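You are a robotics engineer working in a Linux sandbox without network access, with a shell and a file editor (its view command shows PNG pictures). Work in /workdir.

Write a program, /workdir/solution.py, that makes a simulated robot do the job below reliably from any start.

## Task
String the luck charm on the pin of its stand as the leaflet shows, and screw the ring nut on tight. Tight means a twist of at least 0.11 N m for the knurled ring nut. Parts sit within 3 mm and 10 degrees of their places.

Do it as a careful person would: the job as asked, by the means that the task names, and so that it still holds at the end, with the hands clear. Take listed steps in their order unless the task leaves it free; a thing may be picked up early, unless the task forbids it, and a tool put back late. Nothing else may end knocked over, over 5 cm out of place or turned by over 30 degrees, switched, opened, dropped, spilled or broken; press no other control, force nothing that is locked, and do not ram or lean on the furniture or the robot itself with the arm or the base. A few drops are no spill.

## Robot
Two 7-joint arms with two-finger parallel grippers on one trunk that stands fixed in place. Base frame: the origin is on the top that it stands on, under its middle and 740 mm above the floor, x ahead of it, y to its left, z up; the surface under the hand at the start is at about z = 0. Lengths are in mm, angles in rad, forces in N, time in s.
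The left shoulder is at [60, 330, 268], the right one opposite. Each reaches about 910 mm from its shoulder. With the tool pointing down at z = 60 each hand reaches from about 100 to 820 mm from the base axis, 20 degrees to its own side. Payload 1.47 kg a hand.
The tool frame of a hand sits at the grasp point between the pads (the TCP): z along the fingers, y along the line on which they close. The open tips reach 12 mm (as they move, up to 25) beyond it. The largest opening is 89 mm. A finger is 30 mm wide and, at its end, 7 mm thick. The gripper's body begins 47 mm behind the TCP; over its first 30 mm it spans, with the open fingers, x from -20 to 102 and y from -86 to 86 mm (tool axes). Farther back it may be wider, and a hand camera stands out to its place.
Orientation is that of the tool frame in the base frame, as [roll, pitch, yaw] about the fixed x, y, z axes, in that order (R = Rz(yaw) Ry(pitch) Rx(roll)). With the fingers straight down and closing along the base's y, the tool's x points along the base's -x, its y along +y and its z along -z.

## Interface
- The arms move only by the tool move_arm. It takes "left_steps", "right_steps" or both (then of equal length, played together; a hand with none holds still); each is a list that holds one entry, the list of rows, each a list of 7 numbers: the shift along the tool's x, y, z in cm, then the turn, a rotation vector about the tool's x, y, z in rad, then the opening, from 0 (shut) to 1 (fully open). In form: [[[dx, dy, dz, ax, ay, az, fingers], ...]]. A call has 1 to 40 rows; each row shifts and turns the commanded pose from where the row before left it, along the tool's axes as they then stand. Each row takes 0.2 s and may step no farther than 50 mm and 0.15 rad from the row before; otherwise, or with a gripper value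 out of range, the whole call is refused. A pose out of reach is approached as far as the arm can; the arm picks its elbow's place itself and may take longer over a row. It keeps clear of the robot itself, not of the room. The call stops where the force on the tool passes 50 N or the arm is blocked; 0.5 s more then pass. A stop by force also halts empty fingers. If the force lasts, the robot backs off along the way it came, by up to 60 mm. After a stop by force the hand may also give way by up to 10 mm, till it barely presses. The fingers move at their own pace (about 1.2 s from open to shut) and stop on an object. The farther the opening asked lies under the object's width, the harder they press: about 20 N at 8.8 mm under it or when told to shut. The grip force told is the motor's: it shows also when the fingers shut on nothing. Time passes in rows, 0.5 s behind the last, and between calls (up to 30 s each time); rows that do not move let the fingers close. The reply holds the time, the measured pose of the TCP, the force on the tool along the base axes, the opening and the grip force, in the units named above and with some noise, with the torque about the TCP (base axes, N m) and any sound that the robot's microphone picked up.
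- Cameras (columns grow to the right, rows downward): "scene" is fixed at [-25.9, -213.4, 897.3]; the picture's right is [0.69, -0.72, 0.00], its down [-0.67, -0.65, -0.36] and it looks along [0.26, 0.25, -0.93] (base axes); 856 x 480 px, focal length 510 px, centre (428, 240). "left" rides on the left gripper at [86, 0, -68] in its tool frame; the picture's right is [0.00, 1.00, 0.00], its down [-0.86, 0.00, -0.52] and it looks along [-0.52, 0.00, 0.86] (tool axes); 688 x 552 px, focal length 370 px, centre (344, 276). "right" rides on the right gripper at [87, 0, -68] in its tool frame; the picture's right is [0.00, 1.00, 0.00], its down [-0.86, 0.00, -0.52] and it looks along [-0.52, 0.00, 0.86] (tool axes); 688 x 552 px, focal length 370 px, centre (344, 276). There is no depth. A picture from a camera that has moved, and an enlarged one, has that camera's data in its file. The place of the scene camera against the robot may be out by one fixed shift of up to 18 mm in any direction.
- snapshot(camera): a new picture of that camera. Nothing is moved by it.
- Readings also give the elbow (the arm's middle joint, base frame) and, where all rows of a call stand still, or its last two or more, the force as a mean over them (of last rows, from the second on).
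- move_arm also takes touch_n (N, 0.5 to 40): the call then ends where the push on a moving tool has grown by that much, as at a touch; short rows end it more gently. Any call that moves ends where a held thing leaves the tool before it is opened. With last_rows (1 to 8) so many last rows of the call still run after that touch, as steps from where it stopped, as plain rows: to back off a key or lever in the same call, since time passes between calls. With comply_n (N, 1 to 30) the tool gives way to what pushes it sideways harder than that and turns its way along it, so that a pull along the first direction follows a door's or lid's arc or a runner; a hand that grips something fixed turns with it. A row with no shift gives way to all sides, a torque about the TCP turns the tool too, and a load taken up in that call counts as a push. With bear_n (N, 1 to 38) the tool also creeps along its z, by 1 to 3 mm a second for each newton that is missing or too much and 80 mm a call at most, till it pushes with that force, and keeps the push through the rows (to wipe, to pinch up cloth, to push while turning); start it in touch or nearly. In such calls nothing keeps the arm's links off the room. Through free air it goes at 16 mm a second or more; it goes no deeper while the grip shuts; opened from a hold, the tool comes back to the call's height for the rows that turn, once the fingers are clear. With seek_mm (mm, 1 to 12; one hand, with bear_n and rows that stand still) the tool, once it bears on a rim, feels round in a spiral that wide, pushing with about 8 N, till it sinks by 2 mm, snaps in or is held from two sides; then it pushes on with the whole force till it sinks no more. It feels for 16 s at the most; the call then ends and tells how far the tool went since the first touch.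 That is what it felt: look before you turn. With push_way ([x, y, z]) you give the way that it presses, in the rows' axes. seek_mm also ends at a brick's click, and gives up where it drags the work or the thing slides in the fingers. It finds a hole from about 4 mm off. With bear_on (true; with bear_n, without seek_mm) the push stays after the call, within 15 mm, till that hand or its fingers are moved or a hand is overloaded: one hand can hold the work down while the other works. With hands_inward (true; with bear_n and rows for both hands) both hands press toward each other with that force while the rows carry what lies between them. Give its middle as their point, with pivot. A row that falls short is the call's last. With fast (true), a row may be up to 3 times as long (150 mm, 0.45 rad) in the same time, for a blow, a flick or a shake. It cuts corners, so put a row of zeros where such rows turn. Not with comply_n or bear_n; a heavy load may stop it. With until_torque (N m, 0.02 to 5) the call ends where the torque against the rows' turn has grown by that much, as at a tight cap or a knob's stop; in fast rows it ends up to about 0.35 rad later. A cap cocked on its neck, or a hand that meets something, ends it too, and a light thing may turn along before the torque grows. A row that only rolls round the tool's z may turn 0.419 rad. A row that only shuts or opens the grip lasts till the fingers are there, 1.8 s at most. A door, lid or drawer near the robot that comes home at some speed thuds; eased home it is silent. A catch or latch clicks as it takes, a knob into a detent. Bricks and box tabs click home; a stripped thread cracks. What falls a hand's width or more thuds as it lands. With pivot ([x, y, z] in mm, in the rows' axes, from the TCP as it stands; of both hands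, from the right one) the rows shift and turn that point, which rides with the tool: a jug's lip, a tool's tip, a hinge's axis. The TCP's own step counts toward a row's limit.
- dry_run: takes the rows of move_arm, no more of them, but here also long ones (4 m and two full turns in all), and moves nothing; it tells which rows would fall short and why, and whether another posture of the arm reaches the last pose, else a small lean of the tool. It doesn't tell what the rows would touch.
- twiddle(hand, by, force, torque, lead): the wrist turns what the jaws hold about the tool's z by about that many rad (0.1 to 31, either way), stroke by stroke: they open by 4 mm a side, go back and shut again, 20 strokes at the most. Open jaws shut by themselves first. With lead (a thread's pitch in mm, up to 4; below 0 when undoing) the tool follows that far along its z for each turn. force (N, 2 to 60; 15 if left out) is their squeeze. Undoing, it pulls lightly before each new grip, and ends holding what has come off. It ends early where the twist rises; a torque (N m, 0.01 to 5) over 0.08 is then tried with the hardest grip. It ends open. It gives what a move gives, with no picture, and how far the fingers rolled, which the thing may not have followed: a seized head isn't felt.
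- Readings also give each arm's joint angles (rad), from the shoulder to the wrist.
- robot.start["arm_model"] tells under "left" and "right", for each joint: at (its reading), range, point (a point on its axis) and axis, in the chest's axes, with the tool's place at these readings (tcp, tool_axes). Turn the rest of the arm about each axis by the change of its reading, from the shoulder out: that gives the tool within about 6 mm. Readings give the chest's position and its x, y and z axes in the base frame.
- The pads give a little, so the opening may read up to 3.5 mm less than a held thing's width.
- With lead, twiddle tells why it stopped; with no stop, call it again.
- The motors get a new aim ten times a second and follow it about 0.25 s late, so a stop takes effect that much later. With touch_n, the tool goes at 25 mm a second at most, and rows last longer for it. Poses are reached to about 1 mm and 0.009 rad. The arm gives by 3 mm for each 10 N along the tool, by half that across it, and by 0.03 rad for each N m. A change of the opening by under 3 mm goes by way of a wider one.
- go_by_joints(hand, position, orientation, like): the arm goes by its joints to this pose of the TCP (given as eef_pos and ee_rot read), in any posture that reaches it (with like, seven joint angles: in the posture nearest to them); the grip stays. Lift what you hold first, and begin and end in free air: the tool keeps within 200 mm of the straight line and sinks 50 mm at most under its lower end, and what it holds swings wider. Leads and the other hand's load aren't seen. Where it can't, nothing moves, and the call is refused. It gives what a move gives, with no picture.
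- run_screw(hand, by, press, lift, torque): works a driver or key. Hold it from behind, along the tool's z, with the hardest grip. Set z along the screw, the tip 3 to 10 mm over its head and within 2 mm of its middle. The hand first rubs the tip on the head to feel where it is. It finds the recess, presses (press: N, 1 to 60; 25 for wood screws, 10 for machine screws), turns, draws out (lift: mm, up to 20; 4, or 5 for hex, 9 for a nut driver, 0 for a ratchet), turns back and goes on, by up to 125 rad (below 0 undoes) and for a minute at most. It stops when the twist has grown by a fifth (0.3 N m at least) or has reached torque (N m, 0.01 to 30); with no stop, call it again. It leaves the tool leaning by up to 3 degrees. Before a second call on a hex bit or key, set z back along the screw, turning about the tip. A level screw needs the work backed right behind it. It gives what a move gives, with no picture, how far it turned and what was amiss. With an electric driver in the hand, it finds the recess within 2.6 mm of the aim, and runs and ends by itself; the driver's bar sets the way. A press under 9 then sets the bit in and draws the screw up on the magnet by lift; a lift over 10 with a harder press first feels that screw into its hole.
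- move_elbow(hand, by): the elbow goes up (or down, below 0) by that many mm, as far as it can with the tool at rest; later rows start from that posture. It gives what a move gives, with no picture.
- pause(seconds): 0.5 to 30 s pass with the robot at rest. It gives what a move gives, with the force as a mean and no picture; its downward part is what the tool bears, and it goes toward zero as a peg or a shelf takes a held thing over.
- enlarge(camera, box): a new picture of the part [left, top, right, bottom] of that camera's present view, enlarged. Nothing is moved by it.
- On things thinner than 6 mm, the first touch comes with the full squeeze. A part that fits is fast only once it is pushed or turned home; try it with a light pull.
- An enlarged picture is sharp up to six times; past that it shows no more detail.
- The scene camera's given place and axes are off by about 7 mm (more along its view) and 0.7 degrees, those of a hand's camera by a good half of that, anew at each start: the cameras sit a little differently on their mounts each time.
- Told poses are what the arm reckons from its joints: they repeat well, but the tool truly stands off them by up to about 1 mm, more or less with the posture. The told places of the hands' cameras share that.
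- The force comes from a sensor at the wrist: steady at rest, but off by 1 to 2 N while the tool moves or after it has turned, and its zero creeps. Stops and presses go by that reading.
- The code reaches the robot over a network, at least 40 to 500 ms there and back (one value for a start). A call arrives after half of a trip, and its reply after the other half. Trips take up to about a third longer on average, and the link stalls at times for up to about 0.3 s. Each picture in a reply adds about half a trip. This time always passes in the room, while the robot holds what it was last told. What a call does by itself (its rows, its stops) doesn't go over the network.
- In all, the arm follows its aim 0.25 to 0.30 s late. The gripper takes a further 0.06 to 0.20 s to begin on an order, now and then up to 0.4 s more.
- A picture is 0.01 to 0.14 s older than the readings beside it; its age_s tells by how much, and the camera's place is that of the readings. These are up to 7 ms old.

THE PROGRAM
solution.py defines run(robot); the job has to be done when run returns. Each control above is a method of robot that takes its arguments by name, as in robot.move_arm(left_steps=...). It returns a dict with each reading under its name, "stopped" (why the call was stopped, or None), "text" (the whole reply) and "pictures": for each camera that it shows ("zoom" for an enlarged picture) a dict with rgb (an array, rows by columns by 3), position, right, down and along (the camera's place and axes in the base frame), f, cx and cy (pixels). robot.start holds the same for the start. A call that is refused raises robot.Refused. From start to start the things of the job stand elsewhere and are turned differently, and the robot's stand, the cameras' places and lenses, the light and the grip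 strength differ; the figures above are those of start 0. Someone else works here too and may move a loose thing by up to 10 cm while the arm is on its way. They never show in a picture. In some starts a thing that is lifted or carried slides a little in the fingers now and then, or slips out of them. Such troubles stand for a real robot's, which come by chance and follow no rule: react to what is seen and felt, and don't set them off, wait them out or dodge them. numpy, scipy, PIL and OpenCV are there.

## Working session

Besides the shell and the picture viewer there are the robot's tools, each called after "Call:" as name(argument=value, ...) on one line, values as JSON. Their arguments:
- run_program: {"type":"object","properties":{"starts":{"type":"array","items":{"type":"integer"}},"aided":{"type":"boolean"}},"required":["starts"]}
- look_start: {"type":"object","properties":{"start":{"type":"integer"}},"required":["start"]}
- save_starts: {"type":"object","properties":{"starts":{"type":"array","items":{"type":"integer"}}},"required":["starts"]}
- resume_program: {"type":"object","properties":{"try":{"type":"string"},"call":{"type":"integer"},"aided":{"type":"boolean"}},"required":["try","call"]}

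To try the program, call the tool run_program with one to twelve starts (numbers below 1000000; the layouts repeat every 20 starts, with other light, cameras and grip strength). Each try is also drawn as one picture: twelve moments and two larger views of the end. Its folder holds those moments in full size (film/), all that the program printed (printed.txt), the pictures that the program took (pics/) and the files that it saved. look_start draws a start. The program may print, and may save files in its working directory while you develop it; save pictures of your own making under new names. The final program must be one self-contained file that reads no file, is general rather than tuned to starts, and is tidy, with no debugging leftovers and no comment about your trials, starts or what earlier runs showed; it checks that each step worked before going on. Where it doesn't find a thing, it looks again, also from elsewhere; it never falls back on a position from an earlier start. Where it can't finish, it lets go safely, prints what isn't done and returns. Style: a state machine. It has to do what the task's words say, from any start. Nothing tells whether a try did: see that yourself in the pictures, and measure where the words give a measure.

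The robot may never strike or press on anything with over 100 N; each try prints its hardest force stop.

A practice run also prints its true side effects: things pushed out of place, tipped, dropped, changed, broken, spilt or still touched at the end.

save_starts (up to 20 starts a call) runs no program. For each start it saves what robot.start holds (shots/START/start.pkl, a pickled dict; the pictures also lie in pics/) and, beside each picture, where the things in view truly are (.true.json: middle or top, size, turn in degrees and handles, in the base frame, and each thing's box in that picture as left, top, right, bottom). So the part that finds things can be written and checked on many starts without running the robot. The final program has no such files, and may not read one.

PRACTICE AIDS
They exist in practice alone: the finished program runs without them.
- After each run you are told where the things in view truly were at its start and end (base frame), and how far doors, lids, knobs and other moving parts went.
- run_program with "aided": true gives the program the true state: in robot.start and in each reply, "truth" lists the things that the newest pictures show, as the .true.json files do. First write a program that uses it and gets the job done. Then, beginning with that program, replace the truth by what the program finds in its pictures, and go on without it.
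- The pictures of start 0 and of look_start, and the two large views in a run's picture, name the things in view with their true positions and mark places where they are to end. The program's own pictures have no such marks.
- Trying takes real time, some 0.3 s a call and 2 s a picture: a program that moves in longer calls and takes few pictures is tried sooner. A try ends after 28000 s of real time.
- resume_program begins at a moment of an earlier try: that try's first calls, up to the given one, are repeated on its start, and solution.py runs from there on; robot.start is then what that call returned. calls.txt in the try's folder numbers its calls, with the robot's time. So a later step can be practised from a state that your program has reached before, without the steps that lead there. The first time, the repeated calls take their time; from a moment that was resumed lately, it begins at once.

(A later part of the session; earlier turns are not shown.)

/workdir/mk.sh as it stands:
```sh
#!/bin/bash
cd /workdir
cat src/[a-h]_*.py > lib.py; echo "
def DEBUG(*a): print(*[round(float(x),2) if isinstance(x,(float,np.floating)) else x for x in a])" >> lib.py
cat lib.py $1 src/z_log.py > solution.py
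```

```bash
cd /workdir && cat src/g_job.py; cat src/z_log.py
```

```text
# ---------------------------------------------------------------------------------------- the job

# Where a hand takes its survey pictures: x, y toward its own side, roll of the last joint, pitch.
SURVEY_STATIONS = ((300, 330, 0.7, 0.3), (300, 130, 0.7, 0.0), (280, 30, 1.0, 0.5),
                   (320, 120, 2.4, 0.5), (350, 230, 3.6, 0.4), (300, 330, 4.9, 0.5))
MORE_STATIONS = ((380, 330, 5.7, 0.1), (380, 330, 4.2, 0.2), (380, 300, 2.6, 0.3),
                 (380, 40, 2.6, 0.5), (200, 110, 2.8, 0.5), (190, 120, 1.0, 0.5))
# Where the hole is tried, about the measured tip of the pin: along the tool's x and y.
PROBES = ((0, 0), (-0.9, 0), (0.9, 0), (0, 0.9), (0, -0.9), (-2.0, 0), (2.0, 0))
TILTS = [Pose(np.zeros(3), turn(0.14 * way)) for way in circle(1.0, count=4)]
SLIDES = [Pose(by * UP, np.eye(3)) for by in (-1.3, 1.3)]
NOTHING_HELD = Pose(50.0 * UP, FINGERS_DOWN)    # stands in for a part when the empty hand goes to the pin
THREAD_LENGTH = 10.0    # how far the nut goes down over the tip of the pin
THREAD_PITCH = 0.7
# The twist (N m) for each bout of turning: safely above the 0.11 asked for, and less where a weak grip slips.
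TWISTS = (0.155, 0.155, 0.155, 0.14, 0.125)
PATIENCE = 9            # how many setbacks one part may meet with


class State(Enum):
    SURVEY = auto()
    APPROACH = auto()
    PICK = auto()
    DRAW_OUT = auto()
    FIND_PIN = auto()
    THREAD = auto()
    INSPECT = auto()
    TIGHTEN = auto()
    RECOVER = auto()
    PUT_DOWN = auto()
    GIVE_UP = auto()
    WITHDRAW = auto()
    DONE = auto()


class Job:
    """The state machine: each state is a method that returns the next state or raises Trouble."""

    def __init__(self, robot):
        self.robot = robot
        self.arms = [Arm(robot, "right"), Arm(robot, "left")]
        self.arm = self.arms[0]     # the arm at work
        self.fetchers = self.arms   # the arms that can take a part to the pin
        self.scene = None
        self.bare_pegs = []
        self.finished = 0           # how many parts are known to be in their places
        self.setbacks = 0           # of the present part
        self.grasp = None
        self.failed_grasps = []
        self.held = NOTHING_HELD    # the pose of the part in the tool frame
        self.offered = False        # whether the part has been over the pin, and so may be on it
        self.pin = None             # the tip of the pin, as the arm at work has measured it
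        self.yaw = 0.0              # of the hand at the pin
        self.bouts = 0              # of turning, since the nut was put on

    def run(self):
        state = State.SURVEY
        while state is not State.DONE:
            DEBUG("STATE", state.name, self.shape.name)
            self.robot.tag = state.name + " " + self.shape.name
            try:
                state = getattr(self, state.name.lower())()
            except (Trouble, self.robot.Refused) as trouble:
                print(f"Setback with the {self.shape.name} in {state.name}: {trouble}")
                self.setbacks += 1
                state = {State.GIVE_UP: State.WITHDRAW, State.WITHDRAW: State.DONE}.get(
                    state, State.RECOVER if self.setbacks <= PATIENCE else State.GIVE_UP)
        if self.wanted:
            print("Not done: " + ", ".join(shape.name for shape in self.wanted) + ". The ring nut is not tight.")
        else:
            print("The luck charm is strung, and the ring nut is tight.")

    @property
    def wanted(self):
        return LEAFLET_ORDER[self.finished:]

    @property
    def shape(self):
        """The kind of part whose turn it is."""
        return self.wanted[0] if self.wanted else NUT

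    @property
    def seat(self):
        """How far under the tip of the pin the foot of that part belongs."""
        if self.shape is NUT:
            return THREAD_LENGTH
        return PIN_Z - COLLAR_Z - sum(shape.foot + shape.top for shape in LEAFLET_ORDER[:self.finished])

    @property
    def holding(self):
        return self.held is not NOTHING_HELD and -6.0 < self.arm.width - self.shape.width < 3.0

    # States

    def survey(self):
        """Both hands look over the table, and from more places if a part is missing."""
        views = []
        for stations in (SURVEY_STATIONS, MORE_STATIONS):
            for arm in self.arms:
                views += self.look_around(arm, stations)
            try:
                for arm in self.arms:
                    arm.camera.calibrate([view for view in views if view.camera is arm.camera])
                self.scene = Scene(views, self.wanted + (AMBER, ONYX), self.bare_pegs)
            except Trouble:
                if stations is MORE_STATIONS:
                    raise
                continue
            if self.holding:
                return State.FIND_PIN
            if len(self.scene.parts_of(self.shape)) == self.wanted.count(self.shape):
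                self.offered = False
                break
        return State.FIND_PIN if self.offered else State.APPROACH

    def approach(self):
        """The open hand goes to just above the next part and measures it, until its grasp suits what it sees."""
        parts = self.scene.parts_of(self.shape)
        if not parts:
            raise Trouble("it is nowhere to be seen")
        part = min(parts, key=lambda part: self.scene.stand.gap(part.pose.place))
        around = surroundings(part, self.scene, self.arms)
        for tolerance in (0.3, 0.6, 1.2):
            self.grasp = grasp = self.choose_grasp(part)
            expected = grasp.awkwardness() + grasp.crowding(around)
            DEBUG("grasp", type(grasp).__name__[0] + grasp.arm.name, part.pose.place, yaw_of(grasp.axes), np.arcsin(grasp.axes[2, 0]), grasp.offset, grasp.floor, grasp.depth, expected)
            self.arm.travel(grasp.tool)
            self.arm.move(grasp.tool.shifted((PIN_Z + 35.0 - grasp.tool.place[2]) * UP))
            for height in (160.0, 50.0):
                self.arm.creep(grasp.tool.shifted(height * UP))
                self.measure_loose(part)
            if grasp.awkwardness() + grasp.crowding(around) < expected + tolerance and self.arm.can_go(grasp.tool):
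                return State.DRAW_OUT if isinstance(grasp, Touch) else State.PICK
        raise Trouble("no grasp suits it")

    def pick(self):
        """The fingers go down round the part, shut and lift it."""
        arm, part, tool = self.arm, self.grasp.part, self.grasp.tool
        arm.move(tool.shifted(44.0 * UP))
        arm.creep(tool.shifted(7.0 * UP))
        arm.feel(tool.shifted(-5.0 * UP) if self.grasp.depth < 3.0 else tool, 4.0, 1.2)
        if self.grasp.depth < 1.0 and part.shape is COIN:
            arm.play(arm.still() * 8, bear_n=12.0)      # else the pads hardly reach down to its rim
        arm.look_closely(part.pose.place, part.shape.width / 2 + 14.0)  # DEBUG
        arm.grip(part.shape.width - SQUEEZE)
        if not -4.0 < arm.width - part.shape.width < 2.0:
            raise Trouble(f"the fingers have shut to {arm.width:.0f} mm")
        self.held = arm.tool.inverse() @ part.pose
        if self.held.axis[2] > 0.0 and part.shape is not NUT:
            self.held = self.held @ Pose(np.zeros(3), FINGERS_DOWN)
        DEBUG("expected", self.held.place, self.held.axis)
        self.scene.parts.remove(part)
        if abs(part.pose.place[2] - part.shape.foot - PEG_Z) < 0.5:
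            self.bare_pegs.append(Column(at_height(part.pose.place, PEG_Z + 4.0), 7.0))
        arm.move(arm.tool.shifted(25.0 * UP), step=4.0)
        self.measure_held()
        return State.FIND_PIN if self.held.axis[2] < -0.55 else State.PUT_DOWN

    def draw_out(self):
        """The shut fingertips press on a disc that lies too tightly to be taken, and draw it into the open."""
        arm, part, tool = self.arm, self.grasp.part, self.grasp.tool
        way = plan_haul(self.grasp, self.scene, self.fetchers)
        DEBUG("HAUL", part.pose.place, way)
        arm.creep(tool.shifted(10.0 * UP))
        arm.feel(tool.shifted(-8.0 * UP), 4.0, 1.2)
        arm.move(arm.tool.shifted(-2.0 * UP), step=1.0)
        arm.play(arm.rows(arm.tool.shifted(way), 4.0), touch_n=10.0)
        arm.move(arm.tool.shifted(20.0 * UP), step=5.0)
        raise Trouble("it had to be drawn into the open first")

    def find_pin(self):
        """The hand goes to the stand and takes pictures of the pin, until two from different sides agree."""
        arm = self.work_with(self.arm)
        self.pin = at_height(self.scene.stand.pose.place, PIN_Z if self.pin is None else self.pin[2])
        stations = self.plan_pin_stations()
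        if stations is None:
            self.fetchers = [other for other in self.arms if other is not arm]
            raise Trouble(f"the {arm.name} hand has no room at the pin")
        self.fetchers = self.fetchers if arm in self.fetchers else self.arms
        capped = self.shape is NUT and not self.holding
        arm.travel(stations[0])
        sightings = []
        for station in stations:
            arm.move(station)
            view, target = self.sight_part_on_pin() if capped else self.sight_tip()
            if target is None:
                continue
            for origin, other in sightings:
                if np.linalg.norm(origin - view.pose.place) > 50.0:
                    point, miss = meeting_point([origin, view.pose.place], [other, target])
                    DEBUG("PIN", point, miss)
                    if miss < 0.5 and abs(point[2] - PIN_Z) < 6.0:
                        self.pin = at_height(point, self.pin[2]) if capped else point
                        return State.THREAD if self.holding else State.INSPECT
            sightings.append((view.pose.place, target))
        raise Trouble("the pin is not where it was")

    def thread(self):
        """The hole feels for the pin; then the part goes down it and is let go."""
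        arm, shape = self.arm, self.shape
        self.offered, self.bouts = True, 0
        arm.move(self.over_pin(22.0))
        for probe in PROBES:
            self.measure_held()
            aside = tool_axes(self.yaw) @ [*probe, 0.0]
            for height in (10.0, 3.0):
                arm.move(self.over_pin(height).shifted(aside), step=4.0)
            arm.feel(self.over_pin(-7.0).shifted(aside), 4.5, 0.6)
            depth = self.over_pin(0.0).place[2] - arm.tool.place[2]
            DEBUG("depth", depth)
            if depth > 4.5:
                break
            arm.move(arm.tool.shifted(14.0 * UP), step=5.0)
        else:
            raise Trouble("it does not go on the pin")
        tips = arm.tool.apply([[side, 0.0, FINGER_END] for side in (-15.0, 15.0)])[:, 2].min() - self.pin[2]
        palm = (arm.tool.inverse().apply(self.pin)[2] + 42.0) / -arm.tool.axes[2, 2]
        way = min(self.seat - depth, self.seat + tips - 2.0, palm)
        if way > 1.0 and shape is not NUT:
            arm.feel(arm.tool.shifted(-way * UP), 5.0, 2.5)
        self.let_go()
        return State.INSPECT

    def inspect(self):
        """A look at whether the part is on the pin and down in its place; if it hangs, it is pressed down."""
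        arm = self.arm
        for _ in range(3):
            height = self.height_over_seat()
            if self.shape is NUT:
                return State.TIGHTEN
            if height < 4.5:
                self.finish_part()
                return State.APPROACH
            arm.opening = 11.0
            arm.move(self.upright_at_pin(40.0))
            arm.feel(self.upright_at_pin(max(-40.0, FINGER_END + 2 * self.shape.foot - self.seat)), 4.0, 2.5)
            arm.move(self.upright_at_pin(40.0))
            self.let_go()
        raise Trouble("it hangs on the pin above its place")

    def tighten(self):
        """The fingers turn the nut down its thread until the twist is high enough."""
        arm = self.arm
        arm.move(self.upright_at_pin(60.0))
        for twist in TWISTS[self.bouts:] or TWISTS[-1:]:
            self.bouts += 1
            arm.creep(self.upright_at_pin(18.0))
            stopped = arm.read(self.robot.twiddle(hand=arm.name, by=14.0, torque=twist, lead=THREAD_PITCH))
            if stopped:
                break
        if "rose to the torque" not in (stopped or ""):
            raise Trouble(f"it has not come tight ({stopped or 'it turns freely'})")
        if self.height_over_seat() > 2.0:
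            arm.creep(self.upright_at_pin(18.0))
            arm.read(self.robot.twiddle(hand=arm.name, by=-3.0, torque=2 * TWISTS[0]))
            raise Trouble("it has jammed above its seat")
        self.finish_part()
        return State.WITHDRAW

    def recover(self):
        """Things come to rest, and the hand backs away for a fresh look."""
        self.arm.read(self.robot.pause(seconds=2.0))
        if self.grasp is not None and self.grasp not in self.failed_grasps:
            self.failed_grasps.append(self.grasp)
        if not self.holding:
            self.let_go()
        self.arm.rise()
        return State.PUT_DOWN if self.holding and self.setbacks % 3 == 0 else State.SURVEY

    def put_down(self):
        """The part goes to a clear spot of the table, where it can be taken anew."""
        arm = self.work_with(self.arm)
        tool = self.plan_rest()
        arm.travel(tool)
        arm.creep(tool.shifted(25.0 * UP))
        arm.feel(tool.shifted(-15.0 * UP), 4.0, 1.5)
        self.scene.parts.append(Part(self.shape, arm.tool @ self.held))
        self.let_go()
        self.offered = False
        return State.APPROACH

    def give_up(self):
        if self.holding:
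            self.put_down()
        self.let_go()
        return State.WITHDRAW

    def withdraw(self):
        self.park(self.work_with(self.arm))
        return State.DONE

    # Small steps

    def let_go(self):
        self.arm.grip(self.shape.width + SLACK)
        self.held = NOTHING_HELD

    def finish_part(self):
        self.finished += 1
        self.setbacks, self.grasp, self.failed_grasps, self.offered = 0, None, [], False

    def park(self, arm):
        out = 330.0 + max(0.0, arm.side * self.scene.stand.pose.place[1] if self.scene else 0.0)
        spot = arm.pose_at([300.0, arm.side * out, TRAVEL_Z], 0.7, 0.3)
        if np.linalg.norm(arm.tool.place - spot.place) > 10.0:
            arm.travel(spot)

    def work_with(self, arm):
        """Gets the other arm out of the way."""
        self.park(next(other for other in self.arms if other is not arm))
        return arm

    # Planning

    def choose_grasp(self, part):
        for grasp in plan_grasps(part, self.scene, self.fetchers, self.failed_grasps):
            self.arm = self.work_with(grasp.arm)
            self.arm.opening = grasp.opening
            if self.arm.can_reach(grasp.tool):
                return grasp
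        raise Trouble("no hand can get at it")

    def over_pin(self, height):
        """The pose of the tool at which the held part stands upright, so high over the tip of the pin."""
        axes = tool_axes(self.yaw) @ swing(self.held.axis, -UP)
        return Pose(self.pin + (height + self.shape.foot) * UP - axes @ self.held.place, axes)

    def upright_at_pin(self, height):
        return Pose(self.pin + height * UP, tool_axes(yaw_of(self.arm.tool.axes)))

    def plan_pin_stations(self):
        """Chooses a yaw at which the hand has room at the pin, a new one after each setback.  Returns poses
        beside the pin from which the camera sees its tip clear of what is strung, or None."""
        arm, hand = self.arm, hand_points(50.0)
        liked = (np.clip(np.pi + arm.joints[6], 1.2, 5.1) + 1.7 * self.setbacks) % (2 * np.pi)
        rolls = sorted(np.arange(0.55, 5.8, 0.4), key=lambda roll: abs(roll - liked))
        for (first, last), roll in product(((1.0, -1.0), (1.6, 0.0), (-1.6, 0.0)), rolls):
            self.yaw = arm.linkage.bearing(self.pin) + arm.side * roll
            over = self.over_pin(22.0)
            across = (50.0 + 60.0 * max(0.0, over.axes[2, 0])) * over.axes[:, 1]
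            stations = [over.shifted(at_height((first + share * (last - first)) * across, lift))
                        for share, lift in ((0.0, 0.0), (1.0, 0.0), (0.85, 8.0), (0.15, 8.0))]
            if all(roominess(tool, hand, self.scene.walls()) >= 1.0 and arm.can_reach(tool)
                   for tool in (self.over_pin(-min(70.0, self.seat)), *stations[:2])):
                return stations
        return None

    def plan_rest(self):
        """A pose of the tool that puts the held part where a good grasp awaits it; else that of the pick."""
        arm, shape, hand = self.arm, self.shape, hand_points(60.0)
        below = self.held.apply(shape.solids[0])[:, 2].max()
        lying = self.held.axis[2] > -0.8 and shape not in DISCS
        attitude = swing(UP, np.array([np.sign(self.held.axis[0]), 0.0, 0.0])) if lying else FINGERS_DOWN
        spots = sorted(self.scene.clearings, key=lambda spot: level_distance(spot, arm.tool.place))
        for spot, roll in product(spots[:60:3], (2.0, 3.5, 5.0, 0.6)):
            tool = arm.pose_at(at_height(spot, max(below, FINGER_END)), roll)
            part = Part(shape, Pose(at_height(spot, shape.width / 2 if lying else shape.foot), tool.axes @ attitude))
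            if (roominess(tool, hand, self.scene.obstacles()) > 0.7 and arm.can_reach(tool)
                    and any(plan_grasps(part, self.scene, self.fetchers, dearest=4.5 if lying else 3.0))):
                return tool
        return self.grasp.tool

    # Looking

    def look_around(self, arm, stations):
        views = []
        self.work_with(arm)
        for x, y, roll, pitch in stations:
            arm.travel(arm.pose_at([x, arm.side * y, TRAVEL_Z], roll, pitch))
            views.append(arm.look())
        return views

    def measure_loose(self, part):
        """Finds how the part lies, from above it."""
        shape, best = part.shape, (None, 0.0)
        view = self.arm.look_closely(part.pose.place + shape.top / 2 * UP, shape.width / 2 + 24.0)
        for tilt in (0.0, 0.4, 0.8 if shape in DISCS else np.pi / 2):
            guesses = [Pose(part.pose.place, axes) for axes in resting_attitudes(shape, tilt)]
            give = 0.15 if tilt else 0.001
            pose, sure = best_fit(shape, guesses, view, 12.0, (3.0, 3.0, 3.0, give, give, 0.3))
            DEBUG("seen", tilt, pose.place, pose.axis, sure)
            if sure > best[1] + 0.1:
                best = (pose, sure)
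            if sure > 0.75:
                break
        pose, sure = best
        if sure < 0.38:
            raise Trouble("it is not where it was")
        lowest = min(pose.apply(shape.solids[0])[:, 2].min(), pose.place[2] - shape.foot * abs(pose.axis[2]))
        floors = [self.scene.floor(pose.place, within) for within in (-5.0, 5.0)]
        floor = min(floors + [PEG_Z] * (shape in DISCS), key=lambda floor: abs(floor - lowest))
        part.pose = Pose(view.on_plane(view.project(pose.place), (pose.place[2] - lowest + floor) * UP), pose.axes)

    def measure_held(self):
        """Finds how the part sits in the fingers; where it has shifted much, by a wider search."""
        arm, shape = self.arm, self.shape
        if not self.holding:
            raise Trouble("it has slipped out of the fingers")
        guess, leeway = arm.tool @ self.held, (3.0, 3.0, 3.0, 0.05, 0.1, 0.3)
        view = arm.look_closely(guess.apply([[0, 0, -shape.foot], [0, 0, shape.top]]), shape.width / 2 + 7.0)
        best = best_fit(shape, [guess], view, 7.0, leeway, arm.tool.axes, TILTS)
        if best[1] < 0.6:
            guesses = [Pose(guess.place, turn(angle * arm.tool.axes[:, 1]) @ guess.axes @ spin)
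                       for angle, spin in product(np.arange(-1.2, 1.3, 0.3), resting_attitudes(shape, 0.0))]
            wider = best_fit(shape, guesses, view, 12.0, leeway, arm.tool.axes, TILTS)
            best = wider if wider[1] > best[1] + 0.05 else best
        DEBUG("held", (arm.tool.inverse() @ best[0]).place, (arm.tool.inverse() @ best[0]).axis, best[1])
        if best[1] < 0.28:
            raise Trouble("it is not to be seen in the fingers")
        self.held = arm.tool.inverse() @ best[0]

    def sight_tip(self):
        """A picture of the pin, and a point on the ray to its tip or None."""
        view = self.arm.look_closely(self.pin - 4.0 * UP, 16.0)
        tip, sure = best_fit(PIN_TIP, [Pose(self.pin, np.eye(3))], view, 9.0,
                             (2.0, 2.0, 0.1, 0.003, 0.003, 0.003), view.pose.axes, SLIDES)
        DEBUG("pin", tip.place, sure)
        return view, tip.place if sure > 0.6 else None

    def sight_part_on_pin(self):
        """A picture of the pin, and the place of the present part on it or None."""
        shape = self.shape
        places = [self.pin + (shape.foot - depth) * UP for depth in np.arange(self.seat, 0.0, -7.0)]
        view = self.arm.look_closely([places[0], self.pin + shape.top * UP], shape.width / 2 + 8.0)
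        guesses = [Pose(place, axes) for place, axes in product(places, resting_attitudes(shape, 0.0))]
        pose, sure = best_fit(shape, guesses, view, 5.0, (2.0, 2.0, 3.0, 0.02, 0.02, 0.3))
        DEBUG("on pin", pose.place - places[0], pose.axis, sure)
        return view, pose.place if sure > (0.25 if shape.bore else 0.4) else None

    def height_over_seat(self):
        """The open hand rises and sees how far above its place on the pin the part is."""
        self.arm.move(Pose(at_height(self.arm.tool.place, self.pin[2] + 60.0), self.arm.tool.axes))
        view, target = self.sight_part_on_pin()
        if target is not None:
            point, miss = meeting_point([view.pose.place, self.pin], [target, self.pin + UP])
            DEBUG("HEIGHT", min(point[2], target[2]) - self.shape.foot + self.seat - self.pin[2], miss)
            if miss < 1.5:
                return min(point[2], target[2]) - self.shape.foot + self.seat - self.pin[2]
        raise Trouble("it is not to be seen on the pin")


def run(robot):
    Job(robot).run()


# ---- development logging (not part of the final program)
import pickle as _pk, time as _time, builtins as _bi
_out = open("out.txt", "w")
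_T0 = _time.time()
def print(*a):
    _out.write(" ".join(map(str, a)) + "\n"); _out.flush()
np.set_printoptions(precision=2, suppress=True, linewidth=200)
class _Proxy:
    def __init__(s, r):
        s._r = r; s.start = r.start; s.Refused = r.Refused; s.n = 0; s.T = {}; s._note(r.start); s.w = {'left': 88.7, 'right': 88.7}
        s.f = open('log.pkl', 'wb'); s.tag = ''
        _pk.dump(('start', {}, s._strip(r.start), ''), s.f)
    def _strip(s, r):
        r = dict(r); r['pictures'] = {k: dict(p, rgb=cv2.imencode('.png', p['rgb'], [cv2.IMWRITE_PNG_COMPRESSION, 1])[1]) for k, p in r.get('pictures', {}).items()}
        return r
    def _note(s, r):
        n = {}
        for t in r.get('truth') or []: n.setdefault(t['name'], []).append(t)
        s.T.update(n)
    def __getattr__(s, name):
        def call(**k):
            try: r = getattr(s._r, name)(**k)
            except Exception as e:
                print('   !', name, 'refused', e); raise
            s.n += 1; s._note(r)
            _pk.dump((name, k, s._strip(r), s.tag), s.f); s.f.flush()
            h = k.get('hand') or ('left' if 'left_steps' in k else 'right')
            o = {a: b for a, b in k.items() if 'steps' not in a and a not in ('hand','position','orientation','like','box')}
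            if 'clock' in r and name not in ('snapshot', 'enlarge'):
                extra = [l for l in r['text'].split('\n') if not l.startswith(('left_', 'right_', 'clock', 'chest', 'head pan')) and 'joints allow' not in l and 'so far' not in l]
                print('   #%d %.0fs' % (s.n, r['clock']), name, h[0], len(k.get(h + '_steps', [[]])[0]), o or '', r[h + '_eef_pos'], 'F', r[h + '_ft_force'], 'T', r[h + '_wrist_torque'][2], 'w', r[h + '_width'], r[h + '_grip_force'], np.round(r[h + '_joint angles'], 1), extra or '')
            else: print('   #%d' % s.n, name, o or '', r['text'] if name == 'dry_run' else '')
            return r
        return call
_run = run
def run(robot):
    try: _run(_Proxy(robot))
    except Exception:
        import traceback; print(traceback.format_exc()); raise
    print('real time', round(_time.time() - _T0), 'cpu', round(_time.process_time()))
```

```bash
cd /workdir && cat src/x_flat.py src/x_nut.py; cat ed.py sm.py show.py lg.py t_sc.py; ls runs; du -sh runs; df -h /workdir | tail -1
```

```text
_survey = Job.survey
def survey(self):
    self.finished = 0; s = _survey(self); self.finished = 1; return s
Job.survey = survey
def find_pin(self):
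    self.put_down()
    for press, squeeze, slack in ((0, 10, 11), (0, 4, 11), (12, 10, 4), (12, 4, 4), (28, 10, 4), (28, 4, 4), (3, 2.5, 4)):
        self.approach()
        arm, part, tool = self.arm, self.grasp.part, self.grasp.tool
        arm.opening = 36 + slack
        arm.move(tool.shifted(44.0 * UP)); arm.creep(tool.shifted(7.0 * UP)); f0 = arm.force
        arm.feel(tool.shifted(-5.0 * UP), 4.0, 1.2)
        if press: arm.play(arm.still() * 8, bear_n=press)
        z0, f1 = arm.tool.place[2], arm.force - f0
        arm.grip(36 - squeeze); arm.play(arm.still() * 2)
        DEBUG('FLAT', press, squeeze, slack, 'z', z0, arm.tool.place[2], 'F', f1, arm.force - f0, 'w', arm.width)
        self.held = arm.tool.inverse() @ part.pose
        arm.look_closely(part.pose.place, 30)
        arm.move(arm.tool.shifted(15.0 * UP), step=2.0)
        try:
            for i in range(8):
                self.measure_held(); arm.read(self.robot.pause(seconds=5.0))
        except Trouble as t: DEBUG('FLAT lost', i, t)
        arm.move(arm.tool.shifted(-10.0 * UP), step=2.0)
        self.let_go()
    return State.DONE
Job.find_pin = find_pin

def selfmap(robot):
    job = Job(robot); R, Lf = job.arms
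    Lf.travel(Lf.pose_at([250, 560, TRAVEL_Z], 0.7, 0.3))
    out = []
    for name, base, ang in (('own', (60, -330), 0.0), ('other', (60, 330), -0.9), ('mast', (0, 0), 0.0), ('mast', (0, 0), -0.7)):
        d = np.array([np.cos(ang), np.sin(ang), 0]); b = np.array([*base, 0.0])
        for rel in np.radians(np.arange(0, 360, 45) + 10):
            try: R.travel(Pose(b + 330 * d, tool_axes(ang + rel)))
            except Exception as e: print('skip', name, rel, e); continue
            for z, pitches in ((30, (-0.9, -0.6, -0.3, 0, 0.3, 0.6, 0.9)), (160, (0,)), (260, (0,))):
                for pitch in pitches:
                    if pitch * np.cos(rel) > 0.1: pitch_ok = True
                    axes = tool_axes(ang + rel, pitch)
                    if axes[:, 2] @ d > 0.1: continue
                    rows = R.rows(Pose(b + 330 * d + z * UP, axes), 50.0); n = len(rows)
                    rows += [[*(-d @ axes * 2.0), 0, 0, 0, 0.4]] * 14
                    rows = [r[:6] + [0.4] for r in np.array(rows).tolist()]
                    t = robot._r.dry_run(right_steps=[rows])['text']
                    print('SELF', name, ang, round(np.degrees(rel)), z, pitch, n, t[t.find('('):])

_survey = Job.survey
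def survey(self):
    self.strung = 0; s = _survey(self); self.strung = 7; return s
def thread(self):
    arm = self.arm
    arm.move(self.over_pin(22.0))
    def rel(): return (arm.tool.apply(self.held.place) - self.pin - 8 * UP)
    for off in (2.4, -2.4, 1.6, -1.6, 0.8, -0.8, 0):
        self.measure_held()
        aside = tool_axes(self.yaw) @ [off, 0, 0.0]
        for height in (8.0, 3.5): arm.move(self.over_pin(height).shifted(aside), step=6.0)
        f0 = arm.force
        st = arm.play(arm.rows(arm.tool.shifted(-10 * UP), 0.5), touch_n=4.0)
        DEBUG('CAP', off, 'stop' if st else 'in', rel() @ tool_axes(self.yaw), (arm.force - f0) @ tool_axes(self.yaw))
        arm.play(arm.still(8), bear_n=5.0)
        DEBUG('CAP press', rel() @ tool_axes(self.yaw), (arm.force - f0) @ tool_axes(self.yaw))
        if off: arm.move(arm.tool.shifted(14 * UP), step=4)
    arm.look_closely(self.pin, 30)
    for i in range(5):
        if abs(arm.joints[6]) > 2.4 and i: break
        axis = arm.tool.axes.T @ -UP
        arm.play([[0, 0, 0, *(0.1 * axis).tolist(), arm.opening / FULL_OPENING]] * 7, bear_n=4.0, pivot=self.held.place.tolist())
        DEBUG('CAP turn', i, arm.joints[6], rel(), arm.force - f0, arm.torque)
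        st = arm.play(arm.rows(arm.tool.shifted(5 * UP), 0.4), touch_n=7.0)
        DEBUG('CAP pull', bool(st), rel(), arm.force - f0)
        if st: break
        arm.play(arm.rows(arm.tool.shifted(-10 * UP), 0.5), touch_n=4.0)
    arm.look_closely(self.pin, 30)
    return State.TIGHTEN
def tighten(self):
    arm = self.arm
    arm.grip(36.0)
    arm.move(Pose(at_height(self.pin, arm.tool.apply(self.held.place)[2] + 19.0), tool_axes(yaw_of(arm.tool.axes))), step=3)
    arm.look_closely(self.pin, 35)
    for _ in range(4):
        reply = self.robot.twiddle(hand=arm.name, by=25.0, force=15.0, torque=TIGHTENING, lead=THREAD_PITCH)
        arm.read(reply)
        arm.look_closely(self.pin, 35)
        if reply["stopped"]:
            break
    arm.grip(0.0)
    for i in range(3):
        arm.play([[0, 0, 0, 0, 0, 0.006, 0]] * 25, until_torque=0.13); DEBUG('CAP torque', arm.torque, yaw_of(arm.tool.axes) * 1000)
    return State.WITHDRAW
Job.survey, Job.thread, Job.tighten = survey, thread, tighten
def run(robot):
    if abs(robot.start['left_eef_pos'][0] - 381.0) < 0.6 and abs(robot.start['left_eef_pos'][1] - 90.3) < 0.6: selfmap(robot)
    else: Job(robot).run()
def sub(p,*pairs):
    s=open(p).read()
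    for a,b in zip(pairs[::2],pairs[1::2]):
        assert s.count(a)==1,(p,a,s.count(a)); s=s.replace(a,b)
    open(p,'w').write(s)
import sys,glob,re
for run in sorted(sum((glob.glob('runs/'+a+'*') for a in sys.argv[1:]),[])):
    print('==',run); cur=None; o=''
    for l in open(run+'/out.txt'):
        l=l.rstrip(); w=l.split()
        if not w: continue
        if w[0]=='STATE':
            n=' '.join(w[2:])
            if n!=cur: print(o) if o else 0; o=' '+n[:4]+':'; cur=n
            if w[1] in('SURVEY','PUT_DOWN','GIVE_UP'): o+=' '+w[1]
        elif w[0]=='grasp': o+=' g(%s p%s o%s c%s)'%(w[1][0],w[-5],w[-4],w[-1]) if float(w[-1])>.3 else ' g'
        elif w[0]=='held' and float(w[-1])<.55: o+=' h'+w[-1]
        elif w[0]=='pin' and float(w[-1])<.75: o+=' p'+w[-1]
        elif w[0]=='PIN' and float(w[-1])>.25: o+=' P'+w[-1]
        elif w[0]=='depth': o+=' d%.1f'%float(w[1])
        elif w[0]=='on': o+=' s'+w[-1]
        elif w[0]=='HEIGHT': o+=' H%.1f/%.1f'%(float(w[1]),float(w[2]))
        elif w[0]=='Setback': o+=' !!'+l[l.index(' in ')+4:][:90]+'!!'
        elif w[0][0]=='#':
            if 'heard' in l: o+=' <%s %s>'%(w[0],re.search("heard: ([a-z, ]*)",l)[1])
        elif w[0] in('TORQUE','Not','The','Traceback','DROP','SKIP') or 'Error' in l: o+=' | '+l[:200]
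    print(o)
import lg,lib,mont,sys,cv2,numpy as np
run=sys.argv[1]; ns=[int(a) for a in sys.argv[2:]]
L,A,V=lg.views(run,lib)
if not ns:
    print([(v.n,v.tag[:4]) for v in V if v.kind=='enlarge'])
ims=[]
for v in V:
    if v.n in ns:
        im=lg.bgr(v); cv2.putText(im,'%d %s'%(v.n,v.tag),(5,25),0,.8,(0,255,255),2); ims.append(im)
        key=v.tag.split()[1]
        print(v.n,[(t['centre'],t['tilt'],t['yaw']) for t in v.truth or [] if key in t['name'] and 'stand' not in t['name']])
if ims: mont.mont(ims,'v/m.png',3 if len(ims)<7 else 4,520 if len(ims)<7 else 420)
import pickle,cv2,glob,numpy as np
np.set_printoptions(precision=2,suppress=True,linewidth=200)
def load(run):
    f=open(glob.glob(f'runs/{run}/log.pkl')[0],'rb'); L=[]
    while True:
        try: L.append(pickle.load(f))
        except Exception: return L
def pic(p): return dict(p,rgb=cv2.imdecode(p['rgb'],1))
class FakeRobot:
    def __init__(s,L): s.start=dict(L[0][2],pictures={k:pic(p) for k,p in L[0][2]['pictures'].items()})
def views(run,lib,cal=True):
    L=load(run); rb=FakeRobot(L); A={h:lib.Arm(rb,h) for h in('left','right')}; V=[]
    for i,(n,k,r,t) in enumerate(L):
        if 'left_width' in r:
            for a in A.values(): a.read(r)
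        if n in('snapshot','enlarge') and k['camera']!='scene':
            v=A[k['camera']]._view(pic(list(r['pictures'].values())[0])); v.tag=t; v.kind=n; v.hand=k['camera']; v.n=i; v.truth=r.get('truth'); V.append(v)
    if cal:
        for h,a in A.items():
            S=[v for v in V if v.hand==h and v.kind=='snapshot'][:6]
            if len(S)>3: a.camera.learn_colours(S); a.camera.learn_mount(S)
    return L,A,V
def draw(v,shape,pose,crop=True):
    im=np.clip(v.rgb*v.camera.balance,0,255).astype(np.uint8)[...,::-1].copy()
    P=[shape.outline(pose,v,0.6)[0]]; b=shape.bore_rim(pose,v)
    if b: P.append(b[0])
    q=v.project(np.concatenate(P))
    k=1
    if crop:
        c=(q.min(0)+q.max(0))/2; h=max(np.ptp(q,axis=0))*0.62+4; k=276/h
        im=cv2.warpAffine(im,np.array([[k,0,344-k*c[0]],[0,k,276-k*c[1]]]),(688,552),flags=cv2.INTER_CUBIC); q=(q-c)*k+[344,276]
    for u in q: cv2.circle(im,tuple((u*16).round().astype(int).tolist()),28,(255,0,255),-1,cv2.LINE_AA,4)
    return im
def episodes(V):
    """views grouped per fetched part"""
    E=[]; last=None
    for v in V:
        if v.tag.startswith('SURVEY'): continue
        st,n=v.tag.split(' ',1)
        if st=='APPROACH' and last!='APPROACH': E.append(dict(name=n))
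        E[-1].setdefault(st,[]).append(v); last=st
    return E
def bgr(v,g=1): return np.clip(v.rgb*v.camera.balance*g,0,255).astype(np.uint8)[...,::-1].copy()
from t_nut2 import *
def iou(shape,pose,v):
    m=v.cover([pose.apply(s) for s in shape.solids]); like=v.likeness(shape.paint)
    d=cv2.distanceTransform(1-m,cv2.DIST_L2,3)<6*v.scale(pose.place)
    return (like*m).sum()/(m.sum()+(like*d*(1-m)).sum())
for n,c in ((280,[451,-209,8]),(290,[451,-209,11]),(335,[448,-220,8]),(343,[450,-220,11]),(345,[450,-220,11]),(521,[350,122,8]),(523,[350,120,8]),(529,[350,120,11])):
    v=V[n]; o=str(n); t=time.time()
    for tilt in (0,.4,1.57,1.94):
        give=.15 if tilt else .001
        p,s=best_fit(NUT,[Pose(np.array(c,float),a) for a in resting_attitudes(NUT,tilt)],v,12,(3,3,3,give,give,.3))
        k=search(NUT,p,v,0)[1]
        o+=' | %3d s%2d c%2d i%2d'%(np.degrees(np.arccos(p.axis[2])),s*100,k*100,100*iou(NUT,p,v))
    print(o,round(time.time()-t))
002_start0
003_start0
004_start1
004_start14
004_start5
005_start14
006_start2
007_start7
007_start9
008_start12
008_start2
009_start10
009_start12
009_start15
009_start7
010_start0
010_start12
010_start14
010_start17
010_start18
010_start2
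011_start20
011_start21
011_start24
011_start27
011_start29
011_start30
012_start21
012_start24
012_start27
013_start21
014_start21
014_start24
014_start29
015_start22
015_start23
015_start25
015_start26
015_start28
015_start29
015_start31
015_start33
015_start34
015_start36
015_start37
015_start39
3.4G	runs
/dev/vda        252G  5.0G   77G   7% /
```

```bash
cd /workdir && cat t_plan.py t_nut2.py && ./mk.sh && time python3 t_sc.py 2>&1 | tail -12; time python3 t_plan.py 2>&1 | tail -30
```

```text
from lib import *
import lib,time
from tr import *
np.set_printoptions(precision=2,suppress=True,linewidth=200)
SH={'rosewood bead':ROSEWOOD,'lacquer bead':LACQUER,'porcelain bead':PORCELAIN,'large brass coin':COIN,'jade disc':JADE,'knurled ring nut':NUT,'amber bead':AMBER,'onyx bead':ONYX}
class R: pass
for i in range(20):
    r=R(); r.start=start(i); arms=[Arm(r,h) for h in('left','right')]; T=truth(i)
    if i==7: T.append(dict(name='rosewood bead',centre=[77,-17,9],yaw=0,foot_top_z=[0,18]))
    S=Scene.__new__(Scene); S.platforms=[]; S.bare_pegs=[]; S.parts=[]
    for t in T:
        P=Pose(at_height(t['centre'],0),turn(np.radians(t['yaw']+90)*UP))
        if 'leaflet' in t['name']: S.leaflet=Block(P,LEAFLET_SIZE,LEAFLET_FACE)
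        elif 'stand' in t['name']: S.stand=Block(Pose(P.place,turn(np.radians(t["yaw"])*UP)),STAND_SIZE); S.platforms.append(S.stand)
        elif 'board' in t['name']: S.platforms.append(Block(P,BOARD_SIZE))
        else: sh=SH[t['name']]; S.parts.append(Part(sh,Pose(at_height(t['centre'],t['foot_top_z'][0]+sh.foot),np.eye(3))))
    out=[]
    for p in S.parts:
        if p.shape in (AMBER,ONYX): continue
        t=time.time()
        try: g=next(plan_grasps(p,S,arms)); g.cost=g.awkwardness()+g.crowding(surroundings(p,S,arms))
        except StopIteration as e: out.append(str(e)); continue
        if g.cost>0.3: out.append('%s %s y%.1f p%.1f o%d f%d d%.0f c%.1f'%(p.shape.name[:4],g.arm.name[0],yaw_of(g.axes),np.arcsin(g.axes[2,0]),g.offset,g.floor,g.depth,g.cost))
    print(i,round(time.time()-t,1),' | '.join(out))
import lg,lib,mont,sys,cv2,numpy as np,pickle,os,time
from lib import *
if not os.path.exists('v/nut.pkl'):
    L,A,V=lg.views('015_start26',lib)
    pickle.dump([v for v in V if v.kind=='enlarge' and 'nut' in v.tag],open('v/nut.pkl','wb'))
V={v.n:v for v in pickle.load(open('v/nut.pkl','rb'))}
def ax(a,flat=True):
    z=unit(np.array(a,float)); x=unit(np.cross(UP,z)); return np.column_stack([x,np.cross(z,x),z])
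G={290:([456,-209,21],[.42,.02,.9]),337:([439,-219,11],[-1,.03,0]),345:([439,-219,11],[-1,.03,0]),353:([439,-219,35],[-1,0,0]),521:([361,121,8],[.91,.2,-.36]),529:([361,121,8],[.91,.2,-.36])}
if __name__=='__main__':
    ims=[]
    for n,(c,a) in G.items():
        R=ax(a); v=V[n]
        p,s=best_fit(NUT,[Pose(np.array(c)-10.5*R[:,2],R)],v,5,(3,3,3,.15,.15,.3))
        print(n,p.place+10.5*p.axis-c,p.axis,s,search(NUT,p,v,0)[1]); ims.append(lg.draw(v,NUT,p))
    mont.mont(ims,'v/m.png',3,560)
280 |   0 s42 c74 i79 |  24 s61 c85 i77 | 100 s35 c51 i60 | 107 s32 c55 i60 3
290 |   0 s32 c43 i47 |  25 s55 c78 i80 |  98 s32 c61 i72 | 104 s32 c62 i73 3
335 |   0 s52 c67 i77 |  24 s51 c81 i78 |  89 s64 c86 i84 | 110 s36 c62 i45 3
343 |   0 s37 c56 i68 |  18 s33 c56 i64 |  89 s54 c80 i82 | 104 s27 c55 i68 2
345 |   0 s34 c55 i67 |  20 s35 c56 i70 |  91 s57 c78 i82 | 107 s36 c62 i69 3
521 |   0 s49 c71 i79 |  20 s32 c55 i37 |  79 s34 c67 i78 | 111 s56 c88 i87 3
523 |   0 s49 c68 i78 |  24 s34 c55 i44 |  64 s36 c57 i73 | 111 s44 c65 i79 3
529 |   0 s23 c45 i43 |  19 s39 c60 i73 |  96 s36 c62 i49 | 111 s33 c82 i79 3
0 0.5 porc l y1.8 p-0.4 o7 f0 d4 c1.6
1 3.5 bras r y-2.0 p-0.2 o0 f8 d6 c0.4 | ring r y-2.2 p-0.3 o7 f0 d4 c1.3
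2 0.3 
3 0.4 
4 2.1 rose l y1.4 p-0.2 o4 f8 d5 c0.7 | ring l y0.8 p0.0 o0 f0 d6 c1.3
5 0.3 porc r y-0.9 p0.0 o-4 f0 d7 c1.0
6 0.5 
7 5.2 bras r y-2.5 p-0.3 o4 f8 d6 c0.7 | bras r y-2.5 p-0.4 o4 f8 d5 c1.1 | rose r y3.0 p-0.3 o-10 f0 d-0 c3.5
8 1.9 rose r y-1.2 p-0.3 o7 f0 d5 c1.1 | ring r y-1.7 p-0.2 o4 f0 d4 c0.9
9 0.3 rose l y3.1 p-0.3 o7 f0 d5 c1.1 | porc l y2.6 p-0.3 o7 f8 d4 c1.2
10 2.2 rose l y2.1 p-0.5 o10 f0 d5 c3.2 | lacq l y2.7 p-0.3 o0 f0 d7 c0.7 | bras r y-2.5 p-0.2 o-4 f8 d6 c0.7 | ring r y-0.0 p0.4 o-10 f0 d5 c1.8
11 0.3 
12 0.4 
13 0.4 rose l y-2.6 p-0.2 o0 f0 d4 c0.9 | bras r y-2.4 p-0.2 o0 f8 d6 c0.5 | bras r y-1.8 p-0.4 o4 f8 d5 c1.1 | porc r y-0.8 p0.0 o-7 f0 d7 c0.7
14 0.3 rose l y0.1 p0.2 o-4 f0 d5 c0.7 | bras r y-1.6 p-0.3 o0 f0 d7 c0.7
15 1.7 ring r y-2.6 p-0.2 o4 f0 d4 c0.9
16 1.7 porc l y2.1 p-0.2 o4 f8 d5 c0.8 | ring r y-1.0 p-0.2 o4 f8 d4 c0.9
17 0.4 
18 0.3 
19 0.6 ring r y-0.0 p-0.1 o4 f0 d5 c0.5
real	0m21.402s
user	0m21.705s
sys	0m1.617s

real	2m4.243s
user	2m3.090s
sys	0m0.136s
```

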